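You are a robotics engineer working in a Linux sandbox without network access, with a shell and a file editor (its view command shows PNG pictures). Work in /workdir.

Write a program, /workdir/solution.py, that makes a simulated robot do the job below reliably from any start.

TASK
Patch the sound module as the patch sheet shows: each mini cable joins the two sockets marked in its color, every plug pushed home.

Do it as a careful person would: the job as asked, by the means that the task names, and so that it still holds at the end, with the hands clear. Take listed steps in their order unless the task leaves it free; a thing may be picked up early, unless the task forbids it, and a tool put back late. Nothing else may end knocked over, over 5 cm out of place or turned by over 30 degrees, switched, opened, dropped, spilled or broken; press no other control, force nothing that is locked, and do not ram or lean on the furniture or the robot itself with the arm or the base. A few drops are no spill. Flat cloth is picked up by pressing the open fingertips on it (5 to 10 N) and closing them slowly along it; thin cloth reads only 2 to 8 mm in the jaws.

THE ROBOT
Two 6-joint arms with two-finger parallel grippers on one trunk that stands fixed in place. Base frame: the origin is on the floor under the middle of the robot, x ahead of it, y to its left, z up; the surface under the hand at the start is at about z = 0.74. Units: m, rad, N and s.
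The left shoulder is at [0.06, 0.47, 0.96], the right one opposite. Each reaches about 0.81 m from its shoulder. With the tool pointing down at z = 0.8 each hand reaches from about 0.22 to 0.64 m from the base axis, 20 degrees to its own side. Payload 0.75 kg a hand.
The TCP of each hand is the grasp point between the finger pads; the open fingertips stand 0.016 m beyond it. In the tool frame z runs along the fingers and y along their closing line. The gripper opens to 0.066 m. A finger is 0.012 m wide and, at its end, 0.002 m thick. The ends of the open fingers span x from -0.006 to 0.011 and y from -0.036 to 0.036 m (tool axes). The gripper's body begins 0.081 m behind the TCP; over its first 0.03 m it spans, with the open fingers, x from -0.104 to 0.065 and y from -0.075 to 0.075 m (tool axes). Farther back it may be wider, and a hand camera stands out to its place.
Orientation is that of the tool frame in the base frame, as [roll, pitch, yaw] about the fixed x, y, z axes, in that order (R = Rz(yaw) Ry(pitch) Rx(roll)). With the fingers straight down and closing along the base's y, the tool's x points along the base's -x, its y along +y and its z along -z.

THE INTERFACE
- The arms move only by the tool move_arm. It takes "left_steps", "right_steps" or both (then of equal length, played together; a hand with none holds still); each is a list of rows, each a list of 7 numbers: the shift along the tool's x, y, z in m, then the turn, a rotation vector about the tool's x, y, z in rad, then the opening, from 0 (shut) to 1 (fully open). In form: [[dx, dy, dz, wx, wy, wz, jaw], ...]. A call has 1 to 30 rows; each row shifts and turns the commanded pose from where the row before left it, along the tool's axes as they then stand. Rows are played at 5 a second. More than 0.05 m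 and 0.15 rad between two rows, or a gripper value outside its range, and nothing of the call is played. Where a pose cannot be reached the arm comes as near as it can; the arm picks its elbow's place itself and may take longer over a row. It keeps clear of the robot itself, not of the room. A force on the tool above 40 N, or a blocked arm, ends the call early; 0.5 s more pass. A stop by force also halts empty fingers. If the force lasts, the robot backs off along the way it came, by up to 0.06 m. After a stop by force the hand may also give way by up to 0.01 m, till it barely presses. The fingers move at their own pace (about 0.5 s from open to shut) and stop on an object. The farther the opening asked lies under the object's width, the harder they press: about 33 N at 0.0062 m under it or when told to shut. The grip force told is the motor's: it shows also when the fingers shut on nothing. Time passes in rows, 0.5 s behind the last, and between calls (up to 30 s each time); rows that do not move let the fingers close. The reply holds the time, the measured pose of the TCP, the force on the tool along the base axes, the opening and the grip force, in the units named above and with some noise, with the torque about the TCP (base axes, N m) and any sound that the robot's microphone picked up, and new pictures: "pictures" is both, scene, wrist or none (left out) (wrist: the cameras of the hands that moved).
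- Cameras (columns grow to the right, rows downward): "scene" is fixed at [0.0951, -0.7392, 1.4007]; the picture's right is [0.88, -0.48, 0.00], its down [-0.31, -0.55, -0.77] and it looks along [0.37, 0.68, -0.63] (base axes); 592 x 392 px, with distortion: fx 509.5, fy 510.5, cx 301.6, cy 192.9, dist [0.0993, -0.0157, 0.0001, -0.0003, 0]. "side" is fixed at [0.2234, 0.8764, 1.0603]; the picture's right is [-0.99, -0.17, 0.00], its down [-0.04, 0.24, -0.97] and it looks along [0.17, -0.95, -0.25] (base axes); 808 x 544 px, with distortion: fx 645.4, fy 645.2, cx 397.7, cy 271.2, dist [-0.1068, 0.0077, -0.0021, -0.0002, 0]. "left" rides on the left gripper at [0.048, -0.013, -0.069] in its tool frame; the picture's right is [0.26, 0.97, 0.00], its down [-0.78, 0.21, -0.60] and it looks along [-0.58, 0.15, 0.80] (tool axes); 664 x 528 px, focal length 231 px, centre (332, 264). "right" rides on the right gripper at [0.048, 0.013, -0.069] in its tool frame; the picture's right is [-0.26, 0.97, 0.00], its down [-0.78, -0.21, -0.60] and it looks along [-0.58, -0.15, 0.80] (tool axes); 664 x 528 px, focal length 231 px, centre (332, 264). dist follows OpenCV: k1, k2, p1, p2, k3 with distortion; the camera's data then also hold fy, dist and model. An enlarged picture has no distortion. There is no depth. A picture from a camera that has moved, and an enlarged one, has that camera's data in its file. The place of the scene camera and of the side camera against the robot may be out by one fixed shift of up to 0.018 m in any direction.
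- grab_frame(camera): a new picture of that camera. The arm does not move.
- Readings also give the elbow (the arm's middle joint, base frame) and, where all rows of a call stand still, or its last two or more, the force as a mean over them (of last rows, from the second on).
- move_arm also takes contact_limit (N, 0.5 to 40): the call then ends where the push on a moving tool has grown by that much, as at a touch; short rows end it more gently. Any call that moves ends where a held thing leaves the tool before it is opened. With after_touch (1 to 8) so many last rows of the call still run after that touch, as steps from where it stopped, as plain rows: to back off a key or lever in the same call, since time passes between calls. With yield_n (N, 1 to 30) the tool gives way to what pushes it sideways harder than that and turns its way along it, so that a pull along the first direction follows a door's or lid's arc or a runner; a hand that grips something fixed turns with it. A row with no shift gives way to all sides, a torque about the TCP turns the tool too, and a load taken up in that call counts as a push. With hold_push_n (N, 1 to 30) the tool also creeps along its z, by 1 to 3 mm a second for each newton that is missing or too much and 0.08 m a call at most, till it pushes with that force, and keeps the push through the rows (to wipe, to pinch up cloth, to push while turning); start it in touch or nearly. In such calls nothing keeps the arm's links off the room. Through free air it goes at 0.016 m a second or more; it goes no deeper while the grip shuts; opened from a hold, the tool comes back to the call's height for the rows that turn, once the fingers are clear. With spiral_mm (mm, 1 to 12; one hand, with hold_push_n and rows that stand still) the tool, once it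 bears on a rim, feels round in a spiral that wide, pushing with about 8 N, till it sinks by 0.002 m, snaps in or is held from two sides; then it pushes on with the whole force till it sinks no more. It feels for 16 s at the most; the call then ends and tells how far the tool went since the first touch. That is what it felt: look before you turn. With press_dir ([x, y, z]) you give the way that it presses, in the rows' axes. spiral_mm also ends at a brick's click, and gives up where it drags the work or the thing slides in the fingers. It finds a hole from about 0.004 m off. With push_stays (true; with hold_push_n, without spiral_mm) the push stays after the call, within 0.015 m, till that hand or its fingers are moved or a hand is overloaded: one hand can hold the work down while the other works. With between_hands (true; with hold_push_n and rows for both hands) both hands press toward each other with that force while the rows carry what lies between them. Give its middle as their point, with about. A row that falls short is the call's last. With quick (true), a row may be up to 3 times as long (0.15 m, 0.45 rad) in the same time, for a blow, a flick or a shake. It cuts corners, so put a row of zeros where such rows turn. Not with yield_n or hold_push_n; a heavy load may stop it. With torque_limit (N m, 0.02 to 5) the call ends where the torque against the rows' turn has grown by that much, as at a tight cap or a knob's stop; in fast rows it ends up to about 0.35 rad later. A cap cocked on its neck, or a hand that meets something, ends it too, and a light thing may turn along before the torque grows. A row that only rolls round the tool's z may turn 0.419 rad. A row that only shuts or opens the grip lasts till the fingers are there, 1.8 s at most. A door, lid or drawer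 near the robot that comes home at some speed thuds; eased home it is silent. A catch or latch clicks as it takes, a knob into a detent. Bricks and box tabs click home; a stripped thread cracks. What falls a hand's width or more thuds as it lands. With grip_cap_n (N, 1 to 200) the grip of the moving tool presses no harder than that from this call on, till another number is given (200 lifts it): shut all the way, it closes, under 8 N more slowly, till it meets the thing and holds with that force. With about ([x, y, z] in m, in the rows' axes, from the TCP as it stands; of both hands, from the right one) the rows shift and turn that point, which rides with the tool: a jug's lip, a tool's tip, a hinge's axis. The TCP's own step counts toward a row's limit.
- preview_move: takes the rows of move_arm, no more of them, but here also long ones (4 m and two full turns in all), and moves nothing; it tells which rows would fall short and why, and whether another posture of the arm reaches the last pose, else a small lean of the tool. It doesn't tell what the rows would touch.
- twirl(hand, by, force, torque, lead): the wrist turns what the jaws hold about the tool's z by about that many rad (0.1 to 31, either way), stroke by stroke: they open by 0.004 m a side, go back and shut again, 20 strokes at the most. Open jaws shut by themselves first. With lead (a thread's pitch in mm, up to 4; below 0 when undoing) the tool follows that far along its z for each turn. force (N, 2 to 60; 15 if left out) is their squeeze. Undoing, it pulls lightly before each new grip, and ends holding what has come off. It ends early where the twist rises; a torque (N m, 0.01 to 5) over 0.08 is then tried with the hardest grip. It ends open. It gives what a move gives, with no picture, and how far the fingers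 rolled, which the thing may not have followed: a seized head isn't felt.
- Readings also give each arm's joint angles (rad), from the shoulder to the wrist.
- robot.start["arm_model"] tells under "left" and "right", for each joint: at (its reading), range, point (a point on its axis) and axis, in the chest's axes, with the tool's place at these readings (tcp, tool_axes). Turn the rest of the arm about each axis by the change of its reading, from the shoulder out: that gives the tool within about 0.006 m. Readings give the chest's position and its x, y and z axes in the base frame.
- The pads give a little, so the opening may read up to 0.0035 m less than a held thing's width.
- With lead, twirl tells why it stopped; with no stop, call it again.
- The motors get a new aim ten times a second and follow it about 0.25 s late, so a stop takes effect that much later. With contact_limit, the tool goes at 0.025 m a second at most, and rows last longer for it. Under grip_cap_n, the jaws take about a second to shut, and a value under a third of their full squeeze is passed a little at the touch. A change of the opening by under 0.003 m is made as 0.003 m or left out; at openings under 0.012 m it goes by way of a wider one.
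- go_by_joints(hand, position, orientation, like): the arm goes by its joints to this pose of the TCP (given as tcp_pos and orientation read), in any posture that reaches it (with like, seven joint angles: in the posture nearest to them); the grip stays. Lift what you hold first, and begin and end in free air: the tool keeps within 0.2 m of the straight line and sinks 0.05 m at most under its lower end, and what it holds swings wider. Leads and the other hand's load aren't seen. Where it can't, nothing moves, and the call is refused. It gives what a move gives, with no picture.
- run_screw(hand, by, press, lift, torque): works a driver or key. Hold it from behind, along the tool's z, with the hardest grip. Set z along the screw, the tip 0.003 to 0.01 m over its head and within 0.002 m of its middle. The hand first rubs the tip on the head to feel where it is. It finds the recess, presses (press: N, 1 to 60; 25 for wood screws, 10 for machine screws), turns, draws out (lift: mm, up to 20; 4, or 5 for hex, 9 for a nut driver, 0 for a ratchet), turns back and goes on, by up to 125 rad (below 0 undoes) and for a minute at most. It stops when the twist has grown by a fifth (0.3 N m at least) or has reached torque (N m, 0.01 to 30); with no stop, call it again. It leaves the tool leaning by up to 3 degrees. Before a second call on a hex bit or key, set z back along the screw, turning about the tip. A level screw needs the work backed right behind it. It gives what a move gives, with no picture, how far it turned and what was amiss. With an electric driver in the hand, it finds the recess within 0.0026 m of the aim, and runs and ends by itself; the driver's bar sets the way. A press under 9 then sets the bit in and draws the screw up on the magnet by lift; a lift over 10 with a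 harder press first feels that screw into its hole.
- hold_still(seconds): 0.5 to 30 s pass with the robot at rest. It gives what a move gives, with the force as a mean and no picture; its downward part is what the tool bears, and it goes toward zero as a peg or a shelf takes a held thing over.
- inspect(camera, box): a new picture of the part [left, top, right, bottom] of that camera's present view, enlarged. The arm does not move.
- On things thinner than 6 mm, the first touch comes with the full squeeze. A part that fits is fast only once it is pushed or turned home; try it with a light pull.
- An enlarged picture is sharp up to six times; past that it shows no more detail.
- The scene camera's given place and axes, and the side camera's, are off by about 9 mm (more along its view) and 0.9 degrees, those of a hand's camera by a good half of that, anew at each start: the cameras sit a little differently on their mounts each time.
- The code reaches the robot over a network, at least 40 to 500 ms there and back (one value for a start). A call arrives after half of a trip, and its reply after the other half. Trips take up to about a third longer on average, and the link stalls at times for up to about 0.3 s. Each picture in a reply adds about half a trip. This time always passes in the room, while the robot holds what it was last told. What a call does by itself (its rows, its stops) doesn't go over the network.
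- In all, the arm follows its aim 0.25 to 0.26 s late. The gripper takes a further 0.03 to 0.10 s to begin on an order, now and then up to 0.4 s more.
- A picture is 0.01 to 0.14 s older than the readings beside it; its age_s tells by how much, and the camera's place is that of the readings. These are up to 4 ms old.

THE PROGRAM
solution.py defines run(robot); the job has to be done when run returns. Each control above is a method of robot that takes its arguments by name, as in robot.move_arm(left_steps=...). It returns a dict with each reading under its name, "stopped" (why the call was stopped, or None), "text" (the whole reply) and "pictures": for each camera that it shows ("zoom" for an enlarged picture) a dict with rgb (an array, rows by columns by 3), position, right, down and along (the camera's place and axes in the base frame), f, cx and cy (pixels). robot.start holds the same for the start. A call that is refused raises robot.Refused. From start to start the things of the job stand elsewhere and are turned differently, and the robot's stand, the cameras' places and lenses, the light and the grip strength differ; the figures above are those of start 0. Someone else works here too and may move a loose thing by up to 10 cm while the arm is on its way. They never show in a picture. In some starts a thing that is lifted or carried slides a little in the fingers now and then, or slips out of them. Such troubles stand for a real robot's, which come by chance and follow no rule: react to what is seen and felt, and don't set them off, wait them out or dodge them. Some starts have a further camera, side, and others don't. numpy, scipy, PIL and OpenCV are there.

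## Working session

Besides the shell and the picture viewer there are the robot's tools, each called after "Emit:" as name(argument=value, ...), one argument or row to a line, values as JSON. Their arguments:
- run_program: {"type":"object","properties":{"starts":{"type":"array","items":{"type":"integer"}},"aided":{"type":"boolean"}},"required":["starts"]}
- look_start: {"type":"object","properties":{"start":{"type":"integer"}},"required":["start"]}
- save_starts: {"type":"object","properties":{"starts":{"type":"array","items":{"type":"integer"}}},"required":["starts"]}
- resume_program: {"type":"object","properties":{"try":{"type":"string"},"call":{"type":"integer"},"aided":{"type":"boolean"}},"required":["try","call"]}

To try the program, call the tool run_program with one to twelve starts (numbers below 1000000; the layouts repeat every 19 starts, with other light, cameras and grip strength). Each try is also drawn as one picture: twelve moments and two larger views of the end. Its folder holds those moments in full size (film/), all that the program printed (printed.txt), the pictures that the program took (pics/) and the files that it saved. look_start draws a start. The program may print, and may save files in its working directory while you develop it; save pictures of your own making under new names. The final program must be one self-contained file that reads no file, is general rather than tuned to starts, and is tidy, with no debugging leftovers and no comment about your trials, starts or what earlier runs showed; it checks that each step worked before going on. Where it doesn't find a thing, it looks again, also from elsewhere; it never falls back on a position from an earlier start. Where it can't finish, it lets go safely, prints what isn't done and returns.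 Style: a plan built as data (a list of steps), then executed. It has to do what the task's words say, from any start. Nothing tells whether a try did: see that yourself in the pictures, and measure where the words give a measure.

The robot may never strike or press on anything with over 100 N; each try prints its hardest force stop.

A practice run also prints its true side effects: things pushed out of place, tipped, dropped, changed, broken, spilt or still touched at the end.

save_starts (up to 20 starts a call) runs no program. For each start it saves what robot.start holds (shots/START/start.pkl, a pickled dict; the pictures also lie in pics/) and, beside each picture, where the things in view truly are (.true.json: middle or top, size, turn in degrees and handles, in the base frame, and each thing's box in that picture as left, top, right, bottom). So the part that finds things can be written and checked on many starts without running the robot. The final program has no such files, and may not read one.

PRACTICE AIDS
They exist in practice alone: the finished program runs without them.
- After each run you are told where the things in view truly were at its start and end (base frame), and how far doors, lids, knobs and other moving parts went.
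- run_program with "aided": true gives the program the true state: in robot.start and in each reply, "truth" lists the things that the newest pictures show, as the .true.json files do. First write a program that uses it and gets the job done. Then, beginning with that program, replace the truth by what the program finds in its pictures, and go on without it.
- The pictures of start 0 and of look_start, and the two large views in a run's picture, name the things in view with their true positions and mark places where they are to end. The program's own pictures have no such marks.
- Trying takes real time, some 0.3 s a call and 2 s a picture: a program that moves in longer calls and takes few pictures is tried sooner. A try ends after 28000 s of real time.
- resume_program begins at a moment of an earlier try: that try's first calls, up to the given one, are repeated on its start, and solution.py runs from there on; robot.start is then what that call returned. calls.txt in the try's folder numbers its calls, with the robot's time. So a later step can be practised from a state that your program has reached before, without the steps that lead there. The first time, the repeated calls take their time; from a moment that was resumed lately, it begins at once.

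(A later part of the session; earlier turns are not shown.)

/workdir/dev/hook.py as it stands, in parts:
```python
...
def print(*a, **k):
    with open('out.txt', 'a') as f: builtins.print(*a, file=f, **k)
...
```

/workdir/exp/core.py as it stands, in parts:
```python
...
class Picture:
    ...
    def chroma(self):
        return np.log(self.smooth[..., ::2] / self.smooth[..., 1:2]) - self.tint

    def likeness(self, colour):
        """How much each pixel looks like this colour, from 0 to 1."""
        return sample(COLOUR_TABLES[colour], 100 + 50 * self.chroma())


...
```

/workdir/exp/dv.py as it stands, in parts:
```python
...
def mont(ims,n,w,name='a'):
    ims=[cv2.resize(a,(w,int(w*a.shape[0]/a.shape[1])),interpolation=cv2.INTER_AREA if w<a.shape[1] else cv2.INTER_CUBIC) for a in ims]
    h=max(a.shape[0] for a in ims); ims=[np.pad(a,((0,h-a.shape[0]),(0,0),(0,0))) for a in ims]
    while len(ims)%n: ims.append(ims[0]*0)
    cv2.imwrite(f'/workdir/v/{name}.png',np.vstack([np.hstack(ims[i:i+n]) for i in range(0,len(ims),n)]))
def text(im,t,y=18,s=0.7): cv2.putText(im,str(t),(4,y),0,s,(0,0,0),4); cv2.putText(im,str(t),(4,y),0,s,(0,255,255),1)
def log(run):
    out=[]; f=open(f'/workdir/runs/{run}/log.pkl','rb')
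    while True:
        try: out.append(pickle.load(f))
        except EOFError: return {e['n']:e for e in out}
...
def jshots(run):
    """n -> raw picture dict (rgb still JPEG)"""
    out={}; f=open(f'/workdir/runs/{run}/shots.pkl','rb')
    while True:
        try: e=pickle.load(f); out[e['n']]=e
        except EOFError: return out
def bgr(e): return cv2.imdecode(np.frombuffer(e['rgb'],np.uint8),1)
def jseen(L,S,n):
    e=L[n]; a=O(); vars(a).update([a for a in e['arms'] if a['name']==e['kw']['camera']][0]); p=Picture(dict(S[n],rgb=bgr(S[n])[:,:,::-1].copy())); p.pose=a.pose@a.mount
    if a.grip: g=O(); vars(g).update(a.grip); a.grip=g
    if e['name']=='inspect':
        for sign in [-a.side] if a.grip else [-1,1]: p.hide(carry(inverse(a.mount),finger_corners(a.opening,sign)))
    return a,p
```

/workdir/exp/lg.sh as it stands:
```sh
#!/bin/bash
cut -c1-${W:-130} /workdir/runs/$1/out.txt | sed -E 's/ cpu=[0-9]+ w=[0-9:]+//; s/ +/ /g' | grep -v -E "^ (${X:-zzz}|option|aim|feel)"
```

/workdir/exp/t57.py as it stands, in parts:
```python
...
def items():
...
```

View /workdir/v/a.png

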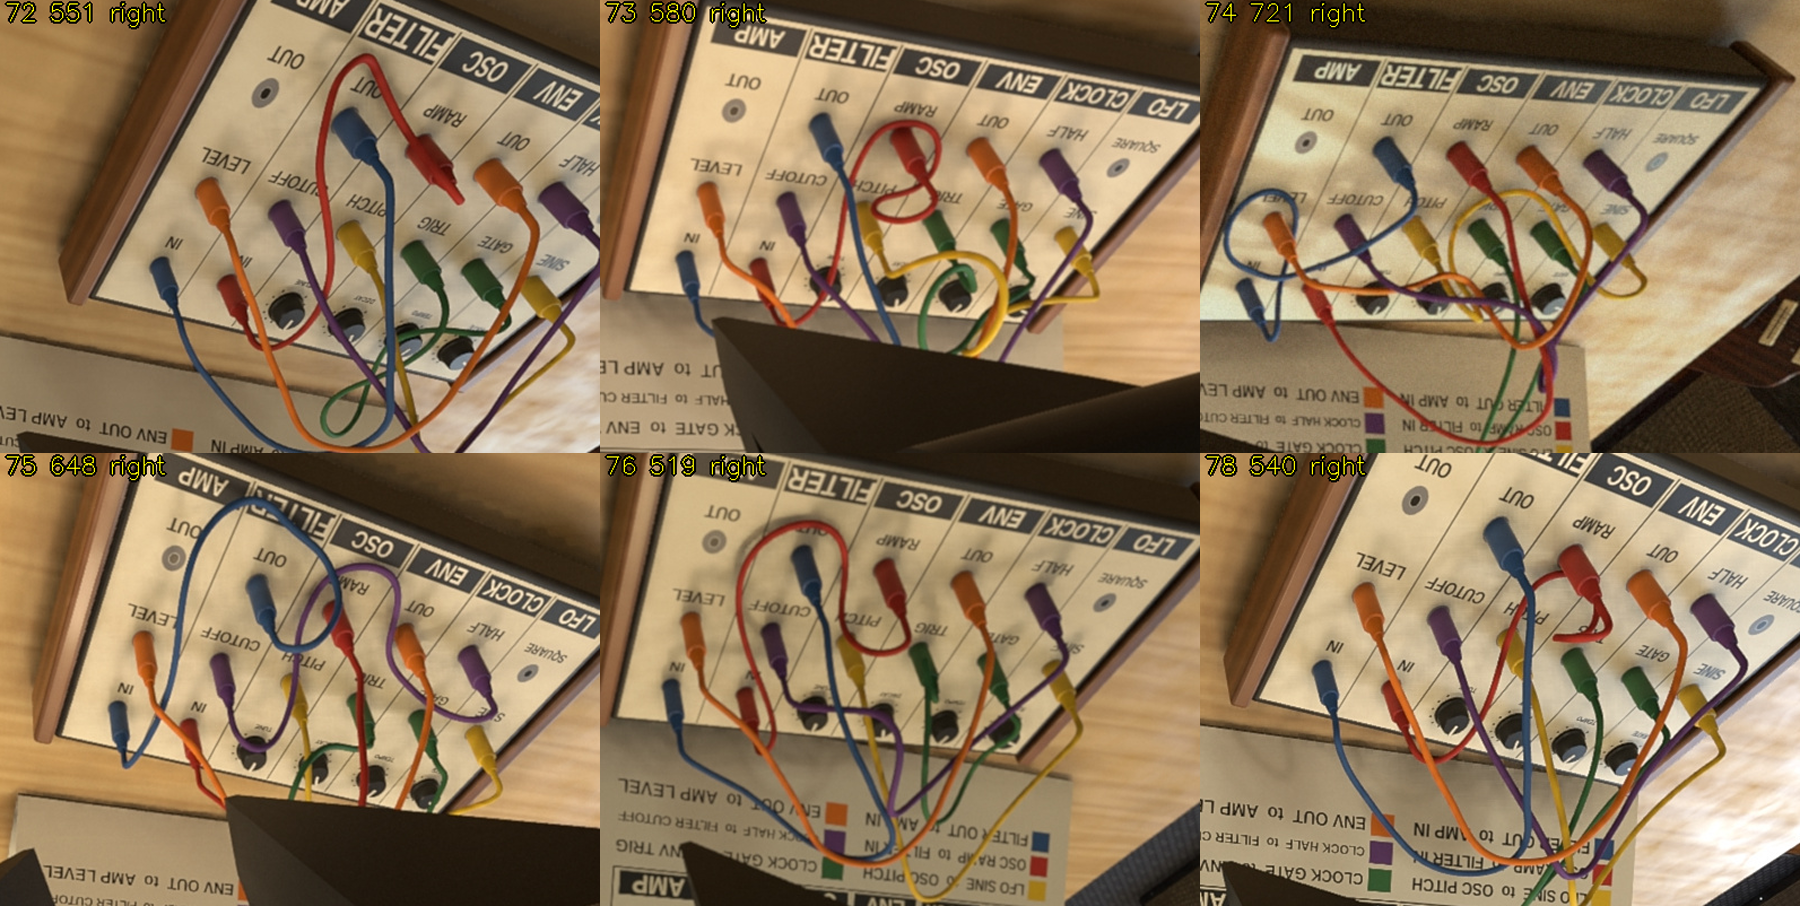

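```bash
cd /workdir && W=150 X="home|over|approach|grip|regrip" exp/lg.sh 037_start74 | awk '/\[663 t/{f=1} f' | cut -c1-130 | head -60;  W=150 X="home|over|approach|regrip" exp/lg.sh 037_start74 | awk '/pick orange/{f=1} /\[632 t/{f=0} f' | cut -c1-130 | head -70
```

```text
[663 t=931] enter ('right', (1, 5), 48)
 pin [-0.2 -0.2 26.3] [1.5 4.2] 184 0.59 [-5.2 -3.3 1.9] 2
 pin [1.4 2.9 7.5] [1.2 3.9] 181 0.59 [-3.8 -4.2 1.3] 3
 pin [-0.5 2.2 9.7] [0. 0.8] 177 0.61 [ 0. -0.7 -3.8] 4
 crossing 136
 sweep [ 0.2 -1.2 5.4] [-0.52 0.85 0. ] [-0.4 -0.92 0. ]
 pin [-11.7 21.2 22.3] [0.1 0.7] 190 0.61 [ 1.3 0.6 -3.1] 5
 pin [-0.8 -1. 31.6] [ 0. -0.7] 193 0.6 [ 3.8 3.8 -4.3] 6
 pin [ 1. -0.3 7. ] [ 0.9 -0.1] 152 0.46 [-0.5 0.1 1.5] 7
 crossing 220
 sweep [ 3.8 -1.8 7.3] [ 1. -0.01 0. ] [-0.39 -0.92 0. ]
 pin [22.2 1.8 20.1] [-0.1 0.4] 175 0.58 [-2.1 -0.3 -2.9] 8
 pin [ 1.1 0.2 30.3] [0. 0.] 196 0.64 [ 5.8 4.9 -3.5] 9
 pin [-0.6 -0.4 5.7] [-0. 0.2] 186 0.66 [1.3 1. 1.6] 9
 crossing 8
 try -0.3 [0. 0. 0.] 1.5
 pin [0.9 1.8 7.4] [0. 1.] 184 0.65 [-0.9 -0.9 1.8] 9
 pin [ 1.4 -0.5 5.4] [-0.4 0.2] 178 0.65 [0. 0.5 1.9] 9
 pin [0.6 0.9 6.1] [-0.7 0.4] 186 0.66 [-1.8 -1. 0.6] 9
 standing 1.01 [ 0.1 -1. -3.2] [-2.1 -2.9] rim 2.9 held [ 0.3 -0.1 -2.9] [ 0. -0.8 3.1]
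 drive 5 False [-0.6 0.2 -5.1] [3. 0.6 4.3]
 standing 1.07 [ 0.3 -0.4 -7.7] [-0.9 -0.7] rim 7.6 held [ 0.2 -0.2 -7.5] [3. 0.6 4.3]
[691 t=965] push_home ('right', (1, 5), 48)
 HEARD 692 heard: snap
 drive 30 True [-0.4 0.3 -6.5] [-2.3 -6.3 6.3]
 standing 0.88 [ 0.9 0.6 -13.9] [-0.1 -0.7] rim 13.5 held [ 0.3 -0.1 -14.3] [-2.3 -6.3 6.3]
 drive 34 False [-0.3 0.2 -0.7] [-4.6 -6.2 4.4]
 standing 0.9 [ 1.1 0.5 -14. ] [-0.1 -0.6] rim 13.6 held [ 0.6 -0.1 -16.7] [-4.6 -6.2 4.4]
 drive 37 False [-0.4 0.2 0. ] [-1.8 -4.4 3.3]
 standing 0.85 [ 1.2 1.1 -12.7] [0.3 3.6] rim 12.8 held [ 0.9 -0.5 -17.5] [-1.8 -4.4 3.3]
[700 t=978] hover ('left', (0, 2), 48)
 hover 1.8 [-1.16 0.54 2. 1.36 0.85 -2.34]
 panel [ 9.9 -16.9 0.2] 277 0.74
[703 t=985] enter ('left', (0, 2), 48)
 pin [-1.1 -3.3 30.2] [-0. -0.6] 162 0.58 [-2.1 3.4 1.1] 3
 pin [ 0.6 -0.2 9.6] [ 0.2 -0.3] 159 0.58 [-0.2 -1.5 1.3] 4
 crossing 1
 try -0.3 [0. 0. 0.] 1.5
 pin [ 0.1 -2.1 6.2] [-0.4 0. ] 165 0.6 [-1.1 3.2 1.5] 5
 standing 1.01 [-0.1 -0.2 -3.4] [-1.3 1.7] rim 3.2 held [-0.1 -0.4 -3.4] [-2.6 1.6 4.5]
 drive 5 False [-0.2 0.7 -4.6] [-1.4 0.8 3.2]
 standing 1.03 [ 1.3 -0. -7.4] [0.3 1.8] rim 7.0 held [ 0.2 -0.4 -7.3] [-1.4 0.8 3.2]
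[713 t=997] push_home ('left', (0, 2), 48)
 HEARD 714 heard: snap
 drive 30 True [-0.3 0.7 -6.7] [-3.6 0.6 1.9]
 standing 0.86 [ 0.1 0.3 -14.6] [0.3 0.4] rim 14.6 held [ -1.1 0.4 -15.3] [-3.6 0.6 1.9]
[718 t=1004] look_over
[721 t=1006] finish
[721 t=1006] put_down
[522 t=748] pick orange
 pick [inf, 0.86] right [ 0.334 -0.271 0.746] 85.0 0.024499999999999997
 flanks 0.02 0.0 0 0
 not seen 0.025
 not seen 0.045
 not seen 0.07
orange: the orange plug is not where it was expected
[534 t=764] recover orange
 module [[-0.003, -0.013], [0.003, 0.004]]
[539 t=768] pick orange
 pick [inf, 0.23] right [ 0.334 -0.271 0.747] 85.0 0.024499999999999997
 flanks 0.02 0.0 0 0
 not seen 0.025
 not seen 0.045
 not seen 0.07
orange: the orange plug is not where it was expected
[553 t=788] recover orange
 module [[-0.003, -0.012], [0.003, 0.004]]
[558 t=793] pick orange
 pick [inf, 0.87] right [ 0.334 -0.27 0.751] 85.0 0.024499999999999997
 flanks 0.0 0.0 0 0
 touch 9.7 short 3.2 0.7555 [-4.5 -5.1 13.1]
 shut 0.0099 [ 1.7 1.6 -3.4]
 resting [0. 0. 0.001] 150 1.4 [-0.4 0.4 -0.5 0.5 0.6 -0.1] 0.162
[579 t=820] swivel right
 swivel 0.0086 47.7 [-6.6 -3.7 12.9]
 grip 0.9 gain 0.24 back 22.3 depth 1.6 [56.3 -0.2]
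[584 t=828] lift right
[587 t=840] take_hanging left
 shut 0.0094 [ 1. -0.4 -0.2]
 grip 1.2 gain 0.59 back 32.9 depth 9.9 [50.5 -0.7]
[602 t=858] spread
 grip 1.03 gain 0.06 back 33.1 depth 10.3 [50.6 0.1]
 grip 1.01 gain 0.04 back 21.6 depth -0.3 [57.9 1.2]
[605 t=863] hover ('right', (1, 5), 48)
 hover 3.07 [ 1.08 0.73 1.71 -1.88 0.56 2.31]
 panel [-4.3 14.3 5.7] 219 0.7
[607 t=867] enter ('right', (1, 5), 48)
 grip 0.95 gain 0.02 back 22.3 depth 1.3 [57. -0.3]
 pin [ 0.5 -1.6 26.9] [ 0.1 -0.3] 106 0.73 [-2.9 -4.9 2. ] 3
 grip 0.96 gain 0.02 back 22.1 depth 0.8 [55.3 0.5]
 pin [ 1.1 -1.9 7.9] [ 0.6 -0.1] 106 0.71 [-3.2 -4.6 2.3] 4
 crossing 41
 try -0.3 [0. 0. 0.] 1.5
 grip 0.97 gain 0.01 back 22.4 depth 1.7 [54.8 0.3]
 pin [1.5 3.1 9.7] [1.2 0.2] 106 0.69 [-0.7 -1.8 1.4] 5
 grip 1.0 gain 0.03 back 22.1 depth 0.9 [55.3 0.6]
 pin [1.6 3.3 9.3] [1.5 0.6] 108 0.7 [-1.1 -1.3 1.8] 6
 grip 0.96 gain 0.02 back 22.7 depth 2.3 [53.9 0.6]
 pin [-0.2 0.8 6.3] [0.4 0.3] 110 0.7 [-2.1 -2.1 1.7] 7
 grip 0.95 gain 0.02 back 22.9 depth 2.8 [53.8 0.4]
 pin [0.2 1.6 6.9] [0.7 0.7] 107 0.68 [-1. -1.7 2. ] 8
 standing 0.93 [ 0.5 -0.7 -3.3] [ 1.9 -1.3] rim 3.5 held [ 0.2 -0.2 -3.2] [-0.4 -2.6 4. ]
 drive 5 False [ 0.2 0. -4.8] [-9.1 -9. 8. ]
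 standing 0.92 [-1.1 -0.2 -8.2] [-0.9 0.3] rim 8.3 held [-0.2 -0.3 -8. ] [-9.1 -9. 8. ]
[623 t=884] push_home ('right', (1, 5), 48)
[624 t=886] take_standing ('right', (1, 5), 48)
 standing 1.09 [-0.5 0.1 -8.2] [-0.1 0.3] rim 8.4 held [-1.4 6.1 -5.4] [-0.4 -0.1 -3.4]
 shut 0.0097 [-0.5 -0.4 0.7]
 drive 30 False [-0.3 -0.2 -5.7] [-1.3 -3. 9.5]
 standing 0.96 [ -2.9 -1.2 -10. ] [-5. -2.7] rim 10.2 held [ -0.4 1.4 -13.4] [-1.3 -3. 9.5]
```

```bash
cd /workdir/exp && python3 - <<'E'
from dv import *
S=jshots('037_start74'); ims=[]
for n in (693,695,697):
    im=bgr(S[n]); h,w=im.shape[:2]; im=im[int(h*.25):int(h*.75),int(w*.27):int(w*.73)].copy(); im=cv2.resize(im,(600,int(600*im.shape[0]/im.shape[1])),interpolation=cv2.INTER_CUBIC); text(im,n); ims.append(im)
for n in (528,530,548):
    n=min(S,key=lambda k:abs(k-n)); im=bgr(S[n]); text(im,n); ims.append(im)
mont(ims,3,600)
E
```

```text
(no output)
```

View /workdir/v/a.png

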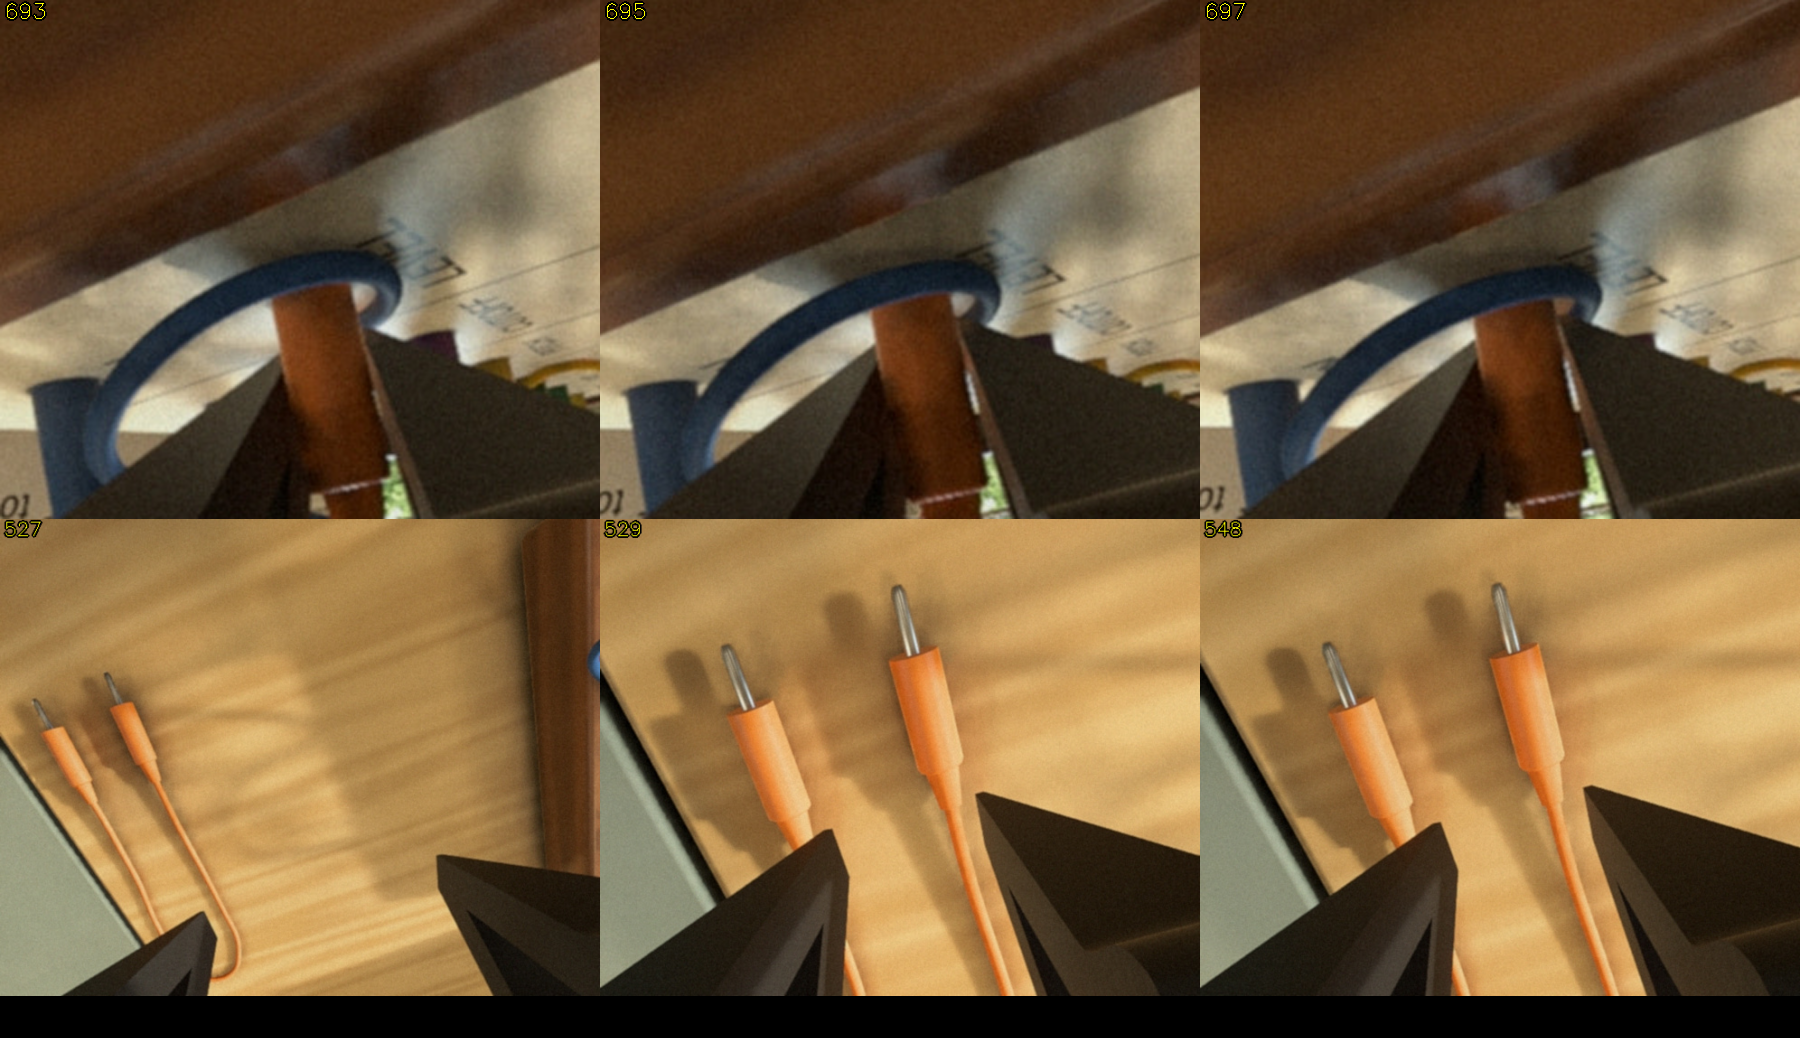

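```bash
cd /workdir && cat src/e_plug.py | sed -n 1,210p
```

```text
# --------------------------------------------------------------------- plugs
# A plug's frame has its origin at the pin's tip and its z along the pin, away from the cable.

PIN, BARREL_END, PLUG_END = 0.014, 0.040, 0.050
PIN_RADIUS, BARREL_RADIUS = 0.00175, 0.0055
PLUG_MIDDLE = 0.027


def plug_frame(point, axis, back=0.0):
    """The frame of a plug whose axis passes through point, so far back from its tip."""
    return frame(aligning(Z, axis), point + back * axis)


def on_axis(plug, back):
    return plug[:3, 3] - np.multiply.outer(back, plug[:3, 2])


def near_rim(plug, eye):
    """The point of the barrel's front rim that is nearest to the eye."""
    middle = on_axis(plug, PIN)
    return middle + BARREL_RADIUS * np.cross(plug[:3, 2], unit(np.cross(eye - middle, plug[:3, 2])))


def plug_radius(back):
    return np.interp(back, (0, 0.0025, PIN, PIN + 1e-6, BARREL_END, BARREL_END + 1e-6, PLUG_END, PLUG_END + 1e-6),
                     (0.001, PIN_RADIUS, PIN_RADIUS, BARREL_RADIUS, BARREL_RADIUS, 0.0045, 0.0028, PIN_RADIUS))


# Points of a plug's outline: how far back they lie, their angle round the axis from its near side, which way is
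# outward (aside, ahead), and whether the plug's colour ends there.
BACKS, ROUND, ASIDE, AHEAD, COLOURED = np.transpose(
    [(back, sign * angle * DEG, sign * aside, ahead, coloured) for backs, angles, aside, ahead, coloured in (
        ([PIN + 2e-6], [25, 45, 62], 0, 1, 1),  # the front rim, against what is behind it
        ([PIN + 2e-6], [25, 45, 62], 0, 1, 0),  # its near arc, where the front face shows
        ([*np.linspace(0.0155, 0.0385, 9), 0.042, 0.045, 0.048], [90], 1, 0, 1),  # barrel and cone
        ([BARREL_END], [20, 45, 70], 0, -1, 0),  # the rear rim
        ([0.0035, 0.0065, 0.0095], [90], 1, 0, 0),  # the pin
        ([0.0012], [90], 1, 0.3, 0), ([0], [15, 45], 0, 1, 0))  # its tip
     for back in backs for angle in angles for sign in (-1, 1)])
RADII = plug_radius(BACKS)
WITHIN = np.r_[6:12, 6:len(BACKS)]  # the points within which the colour is looked for: the front face may be dark


def outline_pixels(picture, tips, axes):
    """The outline of a plug, or of each of a stack, and steps of a millimetre outward from it."""
    tips, axes = tips[..., None, :], axes[..., None, :]
    side = unit(np.cross(axes, tips))
    near, middles = np.cross(axes, side), tips - BACKS[:, None] * axes
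    far_arc = (AHEAD == 1) & ((COLOURED > 0) | (BACKS == 0)) & ((middles * axes).sum(-1) < 0)
    nearness = np.where(ASIDE, (RADII / abs((tips * near).sum(-1))).clip(0, 1), np.cos(ROUND) * np.where(far_arc, -1, 1))
    points = middles + RADII[:, None] * (np.sin(ROUND)[:, None] * side + nearness[..., None] * near)
    seen = picture.pixel(points)
    outward = unit(picture.pixel(points + 0.001 * (ASIDE[:, None] * side + AHEAD[:, None] * axes)) - seen)
    return seen, outward * 0.001 * picture.focus / length(middles)[..., None]


def contrast(picture, pixels, steps):
    """How unlike the picture is a step before and a step behind each pixel."""
    before, behind = sample(picture.smooth, pixels - steps), sample(picture.smooth, pixels + steps)
    return np.sqrt(2 * abs(before - behind).sum(-1) / (before + behind).sum(-1)).clip(0, 0.8)


def plug_merits(picture, likeness, tips, axes):
    """How well each of a stack of plugs agrees with the picture's edges and colours; about 1 for a true one."""
    seen, outward = outline_pixels(picture, tips, axes)
    pixel = 1 / np.median(length(outward))
    edges = sum(contrast(picture, seen, step * outward) for step in (max(0.12, 0.6 * pixel), max(0.4, 1.2 * pixel)))
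    gate = sample(likeness, seen - 2 * outward)[..., WITHIN] - sample(likeness, seen + 1.2 * outward)
    merits = np.where(COLOURED, 0.7 * gate + edges * (0.4 + 0.55 * gate.clip(0)), 0.65 * edges)
    return np.where(picture.shows(seen) & picture.clear(seen), merits, 0.4 + 0.45 * COLOURED).mean(-1)


def varied(plug, shifts, tilts):
    """Tips and axes of a plug whose middle is shifted and whose axis is tilted by these vectors."""
    axes = unit(plug[:3, 2] + tilts)
    return on_axis(plug, PLUG_MIDDLE) + shifts + PLUG_MIDDLE * axes, axes


def search_plug(picture, likeness, plug, ranges):
    """The plug near a guess that agrees best with the picture, found by differential evolution, and its merit.

    ranges are three vectors by which the guess may be shifted and two by which it may be tilted.
    """
    def placed(tries):
        return varied(plug, tries[..., :3] @ ranges[:3], tries[..., 3:] @ ranges[3:])

    def merits(tries):
        return plug_merits(picture, likeness, *placed(tries)) - 0.03 * length(tries) ** 2

    chance, crowd = np.random.default_rng(0), 100
    tries = chance.uniform(-1, 1, (8 * crowd, 5))
    scores = merits(tries)
    tries, scores = tries[np.argsort(-scores)[:crowd]], np.sort(scores)[::-1][:crowd]
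    for _ in range(36):
        a, b, leader = chance.integers([[crowd], [crowd], [crowd // 6]], size=(3, crowd))
        rivals = tries + chance.uniform(0.3, 0.9, (crowd, 1)) * (tries[np.argsort(-scores)[leader]] - tries + tries[a] - tries[b])
        rival_scores = merits(rivals)
        tries, scores = np.where((rival_scores > scores)[:, None], rivals, tries), np.maximum(rival_scores, scores)
    return plug_frame(*placed(tries[scores.argmax()])), scores.max()


def find_tip(picture, plug):
    """The pixel of the middle of the pin's tip, from its chamfered outline; None unless that is plain to see."""
    axis, side = plug[:3, 2], unit(np.cross(plug[:3, 2], plug[:3, 3]))
    near = np.cross(axis, side)
    backs, signs = combinations(np.array([0.0004, 0.001, 0.0016, 0.0022, 0.003]), (-1, 1))
    points = np.vstack([on_axis(plug, backs) + np.outer(signs * plug_radius(backs), side),
                        plug[:3, 3] + np.outer((-0.0005, 0, 0.0005), side) + 0.0009 * np.sign(plug[:3, 3] @ axis) * near])
    steps = 0.0003 * np.vstack([np.outer(signs, side) + 0.3 * axis, [axis] * 3])
    onward, aside = np.linspace(-0.0016, 0.0016, 17), np.linspace(-0.0008, 0.0008, 9)
    points = points + np.outer(onward, axis)[:, None, None] + np.outer(aside, side)[:, None]
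    scores = contrast(picture, picture.pixel(points), picture.pixel(points + steps) - picture.pixel(points)).clip(0, 0.6).mean(2)
    (onward,), (strength,) = peaks(scores.max(1)[None], onward)
    (aside,), _ = peaks(scores.max(0)[None], aside)
    seen = picture.pixel(plug[:3, 3] + onward * axis + aside * side)
    return seen if strength > 0.35 and abs(onward) < 0.0013 and picture.shows(seen, 3) else None


def refined(picture, plug, whole):
    """A plug that is nearly right, pulled onto the edges nearest to its outline; whole means that its tip shows."""
    def placed(step):
        return varied(plug, 0.0015 * step[:3], 0.03 * plug[:3, :2] @ step[3:])

    step, offsets = np.zeros(5), np.linspace(-1, 1, 21)
    for _ in range(2):
        seen, outward = outline_pixels(picture, *placed(step))
        scale, outward = length(outward).mean(), unit(outward)
        span, noise = max(0.6 * scale, 2), 0.25 + 0.05 * scale
        lines = seen[:, None] + outward[:, None] * span * offsets[:, None]
        offset, strength = peaks(contrast(picture, lines, outward[:, None] * max(0.05 * scale, 0.7)) * (1 - 0.3 * offsets ** 2), offsets)
        found = seen + outward * (offset * span)[:, None]
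        usable = picture.shows(seen, 3) & picture.clear(seen) & (strength > 0.15) & (BACKS > (0.002 if whole else 0.008))
        tip = find_tip(picture, plug_frame(*placed(step))) if whole and scale > 2 else None

        def misses(step):
            across = ((outline_pixels(picture, *placed(step))[0] - found) * outward).sum(1)
            return np.r_[across / noise, (0, 0) if tip is None else (picture.pixel(placed(step)[0]) - tip) / noise, step]

        for width in (4, 2.5, 1.5):
            miss = misses(step)
            slopes = np.transpose([100 * (misses(step + nudge) - miss) for nudge in np.eye(5) / 100])
            pull = slopes.T * np.r_[usable * (0.12 + 0.18 * COLOURED) / (1 + (miss[:-7] / width) ** 2) ** 2, 0.6, 0.6, np.ones(5)]
            step = step - np.linalg.solve(pull @ slopes, pull @ miss)
    refined.last = tip  # DEV
    return plug_frame(*placed(step))


def softened(picture, likeness, plug):
    """A colour's likeness, blurred to suit a plug's distance. Deep shade may be of any colour."""
    shade = 0.5 * np.clip((45 - picture.level) / 20, 0, 1)
    return blur(np.maximum(likeness, shade), 0.0005 * picture.focus / length(plug[:3, 3]))


def fit_plug(picture, likeness, plug, ranges, whole=True):
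    """A plug's frame in the camera and its merit, searched for around a guess."""
    plug, merit = search_plug(picture, softened(picture, likeness, plug), plug, ranges)
    fit_plug.rough = plug  # DEV
    return refined(picture, plug, whole), merit


def view_ranges(plug, depth, tilt):
    """Search ranges for a plug whose place in the picture is known better than its depth and its tilt."""
    sight = unit(on_axis(plug, PLUG_MIDDLE))
    side = unit(np.cross(plug[:3, 2], sight))
    return np.array([0.003 * side, 0.007 * np.cross(side, sight), depth * sight, 0.25 * side, tilt * np.cross(side, plug[:3, 2])])


@functools.cache
def plug_template(angle, cell):
    """Weights that reward a plug's colour on its body and punish it around; centred on its middle."""
    half = int(0.034 / cell) + 1
    x, y = (np.indices((6 * half + 3,) * 2) - (3 * half + 1)) * cell / 3
    back = PLUG_MIDDLE - x * np.cos(angle) - y * np.sin(angle)
    aside = abs(y * np.cos(angle) - x * np.sin(angle))
    body = (back > PIN) & (back < 0.058) & (aside < plug_radius(back))
    around = (back > 0.005) & (back < 0.058) & (aside < 0.0095) & ((back < PIN - 0.001) | (aside > plug_radius(back) + 0.001))
    weights = (body / body.sum() - around / around.sum()).astype(np.float32)
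    return 9 * cv2.resize(weights, (2 * half + 1,) * 2, interpolation=cv2.INTER_AREA)


def spot_plugs(picture, likeness, plane, spread, swing, scales):
    """Rough frames of plug-shaped patches in a plane, the likeliest first.

    They lie within spread of the plane's origin and point within swing of its x.
    """
    cell = 0.0014
    axis = np.arange(-spread - 0.035, spread + 0.035, cell)
    x, y = np.meshgrid(axis, axis, indexing="ij")
    points = carry(plane, np.stack([x, y, 0 * x], -1))
    pixels = picture.pixel(points)
    soft = blur(likeness, max(0.3, 0.4 * cell * picture.focus / length(plane[:3, 3])))
    flat = sample(soft, pixels) * picture.shows(pixels) * (np.hypot(x, y) < spread + 0.035)
    rows, columns = np.nonzero(blur(flat, 2) > 0.55)
    if not len(rows):
        return []
    window = np.s_[max(0, rows.min() - 25):rows.max() + 25, max(0, columns.min() - 25):columns.max() + 25]
    flat, points = flat[window], points[window]
    angles = np.arange(-swing, swing + 0.01, 12 * DEG)
    kinds = list(itertools.product(angles, scales))
    scores = np.array([cv2.filter2D(flat, -1, plug_template(angle, cell / scale)) for angle, scale in kinds])
    best = scores.max(0)
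    tops = np.argwhere((best == cv2.dilate(best, np.ones((13, 13)))) & (best > 0.33))
    plugs = []
    for i, j in tops[np.argsort(-best[tuple(tops.T)])[:4]]:
        angle, scale = kinds[scores[:, i, j].argmax()]
        plugs.append(plug_frame(points[i, j] / scale, plane[:3, :3] @ about(Z, angle)[:, 0], PLUG_MIDDLE))
    return plugs
```

```bash
cd /workdir/exp && cat > t201.py <<'E'
from dv import *
run='037_start74'; L=log(run); S=jshots(run); ims=[]
for n in (527,529,548):
    a,p=jseen(L,S,n); p.tint=a.tint; print(n,a.tint)
    lk=p.likeness('orange'); ims+=[bgr(S[n]),cv2.cvtColor((lk*255).astype(np.uint8),cv2.COLOR_GRAY2BGR)]
    c=p.chroma()
    if n==529:
        h,w=lk.shape; print(lk.shape)
        k=w/600
        for name,(x,y) in dict(plugL=(322-8,190),plugM=(322,190),plugR=(322+14,190),plug2=(165,240),wood=(450,150),wood2=(260,200),wood3=(400,200),shadow=(230,280),wood4=(500,200)).items():
            print(name,c[int(y*k),int(x*k)].round(2),p.rgb[int(y*k),int(x*k)],lk[int(y*k),int(x*k)].round(2))
mont(ims,2,560)
E
python3 t201.py
```

```text
527 [0. 0.]
529 [0. 0.]
(528, 664)
plugL [ 0.6  -0.67] [198 103  47] 1.0
plugM [ 0.57 -0.89] [229 124  43] 0.97
plugR [ 0.33 -0.48] [234 165  98] 0.0
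plug2 [ 0.46 -0.69] [236 144  67] 0.47
wood [ 0.24 -0.46] [204 158  96] 0.0
wood2 [ 0.31 -0.53] [160 114  62] 0.0
wood3 [ 0.25 -0.51] [212 162  93] 0.0
shadow [ 0.32 -0.52] [210 149  84] 0.0
wood4 [ 0.19 -0.42] [230 187 119] 0.0
548 [0. 0.]
```

View /workdir/v/a.png

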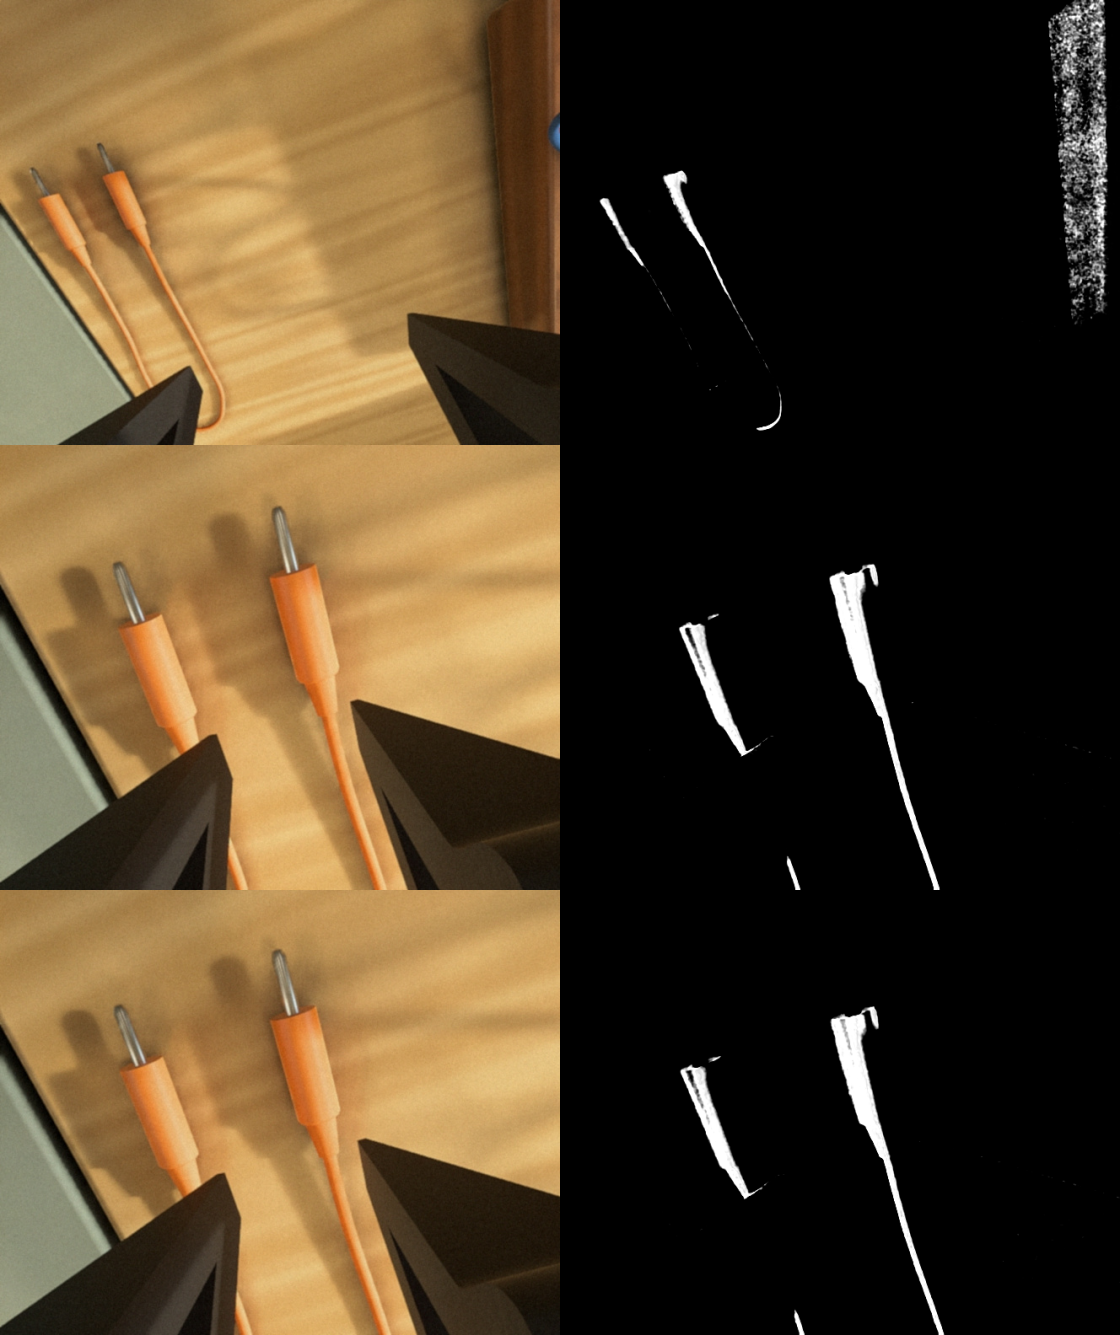

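```bash
cd /workdir && for r in runs/037_start{77,80,81,83} runs/034_start{62,64,65,68,69}; do echo "== $r"; awk '/^\[/{h=$0} /hover [0-9]/{hv=$0} /SHORT/{sub(/cpu=[^]]*/,"",h); print h, "|", hv; print substr($0,1,130); n=2; next} n>0{print substr($0,1,120); n--}' $r/out.txt | sed -E 's/ +/ /g'; done
```

```text
== runs/037_start77
[607 t=992 ] push_home ('left', (0, 2), 48) | hover 5.0 [-1.31 0.88 1.32 1.27 0.7 -1.85]
 SHORT 608 n: row 3 (row 3: the arm would meet the robot's body; short by 0.011 m and 0.017 rad)
 drive 30 True [ 0.1 0.3 -5. ] [-0.5 -0.1 8.6]
 standing 0.78 [ -1.6 0.7 -14.6] [-3.8 1.5] rim 14.5 held [ -0.1 0.5 -14.8] [-0.5 -0.1 8.6]
== runs/037_start80
[512 t=687 ] take_standing ('left', (0, 4), 48) | hover 2.35 [-1.34 0.86 1.31 1.05 1.04 -2.03]
 SHORT 518 n: row 3 (row 3: the arm would meet the robot's body; short by 0.006 m and 0.017 rad)
 drive 30 True [-0.4 0.3 -8.7] [-2.2 2.7 13.3]
 standing 0.93 [ -1.6 0. -14.3] [-2. -0.8] rim 14.6 held [ -0.7 -1.9 -15.5] [-2.2 2.7 13.3]
== runs/037_start81
[57 t=106 ] take_standing ('right', (1, 2), 52) | hover 9.61 [ 0.96 1.16 0.78 -0.84 0.3 1. ]
 SHORT 67 n: row 2 (row 2: joint 2 at its end (1 is at the shoulder); short by 0.01 m and 0.017 rad)
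 drive 30 False [ -0.5 -0.4 -12.6] [0.4 0.6 8.5]
 standing 1.19 [ 0.1 0.1 -9.1] [-1.7 -0.1] rim 8.8 held [-0.6 1.4 -8.4] [0.4 0.6 8.5]
[70 t=122 ] take_standing ('right', (1, 2), 52) | hover 9.61 [ 0.96 1.16 0.78 -0.84 0.3 1. ]
 SHORT 78 n: row 3 (row 3: joint 2 at its end (1 is at the shoulder); short by 0.031 m and 0.052 rad)
 drive 34 False [ 0.5 -0.9 -5.8] [5.3 6.1 3.1]
 standing 1.18 [ 0. 0. -9.1] [-0.5 0.1] rim 9.0 held [-1. 1.3 -8.7] [5.3 6.1 3.1]
[81 t=135 ] take_standing ('right', (1, 2), 52) | hover 9.61 [ 0.96 1.16 0.78 -0.84 0.3 1. ]
 SHORT 89 n: row 2 (row 2: joint 2 at its end (1 is at the shoulder); short by 0.022 m and 0.035 rad)
 drive 37 False [ 0.7 0. -3.9] [4.6 7. 5. ]
 standing 1.07 [-0.2 -0.1 -9.9] [-0.6 1.1] rim 9.9 held [ -0.7 0.2 -10.4] [4.6 7. 5. ]
[167 t=254 ] push_home ('right', (1, 2), 52) | hover 9.38 [ 0.87 1.15 0.8 0.59 0.27 -0.64]
 SHORT 168 n: row 3 (row 3: joint 2 at its end (1 is at the shoulder); short by 0.02 m and 0.035 rad)
 drive 30 True [-1.2 -0.8 -8.8] [ 9.2 11.7 1.6]
 standing 1.02 [ -0.3 -0. -14.3] [-1.2 0. ] rim 14.2 held [ 0.4 0.5 -15.7] [ 9.2 11.7 1.6]
== runs/037_start83
[74 t=125 ] take_standing ('right', (1, 2), 55) | hover 11.28 [ 0.97 1.2 0.72 -0.82 0.32 0.92]
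 SHORT 80 n: row 3 (row 3: joint 2 at its end (1 is at the shoulder); short by 0.029 m and 0.052 rad)
 drive 30 True [-0.6 0. -5.7] [ 4.3 8.3 -0.1]
 standing 0.95 [ -2. -1.4 -13.9] [-2.3 -0.7] rim 14.2 held [ 0.5 -0.7 -13.6] [ 4.3 8.3 -0.1]
[74 t=125 ] take_standing ('right', (1, 2), 55) | hover 11.28 [ 0.97 1.2 0.72 -0.82 0.32 0.92]
 SHORT 83 n: row 2 (row 2: joint 2 at its end (1 is at the shoulder); short by 0.01 m and 0.017 rad)
 drive 34 False [-0.1 0.7 -1.4] [ 1. 3.3 10.1]
 standing 0.97 [ -1.6 -1. -14.1] [-2.4 -0.4] rim 14.2 held [ 0.6 -0.5 -14.3] [ 1. 3.3 10.1]
== runs/034_start62
[54 t=104 ] push_home ('right', (1, 2), 52) | hover 5.74 [ 0.91 1.17 0.68 -0.07 0.4 0.08]
 SHORT 55 n: row 3 (row 3: joint 2 at its end (1 is at the shoulder); short by 0.039 m and 0.07 rad)
 HEARD 56 heard: snap
 drive 30 True [-0.4 -0.7 -5.8] [ 0.5 2.7 -1.5]
== runs/034_start64
[62 t=126 ] push_home ('right', (1, 2), 55) | hover 6.26 [ 0.94 1.18 0.71 -0.43 0.31 0.54]
 SHORT 63 n: row 3 (row 3: joint 2 at its end (1 is at the shoulder); short by 0.019 m and 0.035 rad)
 HEARD 64 heard: snap
 drive 30 True [-1.2 -0.9 -9.5] [5.4 8. 0.7]
== runs/034_start65
[301 t=434 ] push_home ('left', (0, 4), 48) | hover 2.27 [-1.25 1.06 0.93 0.91 0.46 -1.19]
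 SHORT 302 n: row 2 (row 2: joint 2 at its end (1 is at the shoulder); short by 0.023 m and 0.035 rad)
 drive 30 False [-0.3 0.5 -6.7] [ 3.3 -12.9 2. ]
 standing 0.85 [-0.6 -0.4 -9.3] [-1.2 -2. ] rim 9.5 held [ 0.9 0. -9.6] [ 3.3 -12.9 2. ]
[305 t=439 ] take_standing ('left', (0, 4), 48) | hover 2.27 [-1.25 1.06 0.93 0.91 0.46 -1.19]
 SHORT 310 n: row 1 (row 1: joint 2 at its end (1 is at the shoulder); short by 0.008 m and 0.017 rad)
blue: a move ended early (it fell short)
[310 t=443 cpu=74 w=08:34:14] recover blue
== runs/034_start68
[267 t=425 ] push_home ('left', (0, 3), 48) | hover 1.36 [-1.28 0.68 1.66 1.41 0.56 -1.96]
 SHORT 268 n: row 3 (row 3: the arm would meet the robot's body; short by 0.007 m and 0.017 rad)
 drive 30 True [-2.3 1.3 -8.7] [-3.8 7.2 12.6]
 standing 1.05 [ -2.4 0.9 -14.2] [-4.8 1.1] rim 14.3 held [ -0.2 -0.6 -21.4] [-3.8 7.2 12.6]
[456 t=706 ] push_home ('left', (0, 4), 48) | hover 9.23 [-1.32 0.8 1.5 1.53 0.56 -1.98]
 SHORT 457 n: row 2 (row 2: the arm would meet the robot's body; short by 0.019 m and 0.035 rad)
 drive 30 False [-0.1 0.4 -6.7] [ 1. -2.4 3.6]
 standing 1.15 [-0.8 0.3 -9.5] [-1.5 1.1] rim 9.5 held [-0.1 -0.1 -9.5] [ 1. -2.4 3.6]
[460 t=711 ] take_standing ('left', (0, 4), 48) | hover 9.23 [-1.32 0.8 1.5 1.53 0.56 -1.98]
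 SHORT 468 n: row 3 (row 3: the arm would meet the robot's body; short by 0.023 m and 0.035 rad)
 drive 34 True [ 0.7 0.6 -5. ] [ 2.8 -6.6 1.7]
 standing 0.96 [ -2. 0.8 -14.2] [-3.5 -0.1] rim 14.4 held [ -1.5 -1.3 -14.2] [ 2.8 -6.6 1.7]
[588 t=909 ] push_home ('left', (0, 2), 48) | hover 4.46 [-1.35 0.76 1.55 1.12 0.98 -2.12]
 SHORT 589 n: row 3 (row 3: the arm would meet the robot's body; short by 0.007 m and 0.017 rad)
 drive 30 True [-0.5 -0.2 -5. ] [-0.7 3. 7.8]
 standing 0.79 [ -1. 0.1 -14.3] [-1.2 -0.1] rim 14.4 held [ -0.3 -0.1 -16.1] [-0.7 3. 7.8]
== runs/034_start69
[381 t=557 ] push_home ('left', (0, 4), 52) | hover 4.33 [-1.04 1.13 0.78 0.39 0.35 -0.42]
 SHORT 382 n: row 3 (row 3: joint 2 at its end (1 is at the shoulder); short by 0.039 m and 0.07 rad)
 drive 30 True [-0.5 1.3 -9.7] [ 0.8 -1.7 2. ]
 standing 0.94 [ -2.1 1.2 -14.1] [-3.1 2.3] rim 14.3 held [ -0.1 -0.7 -14.8] [ 0.8 -1.7 2. ]
```

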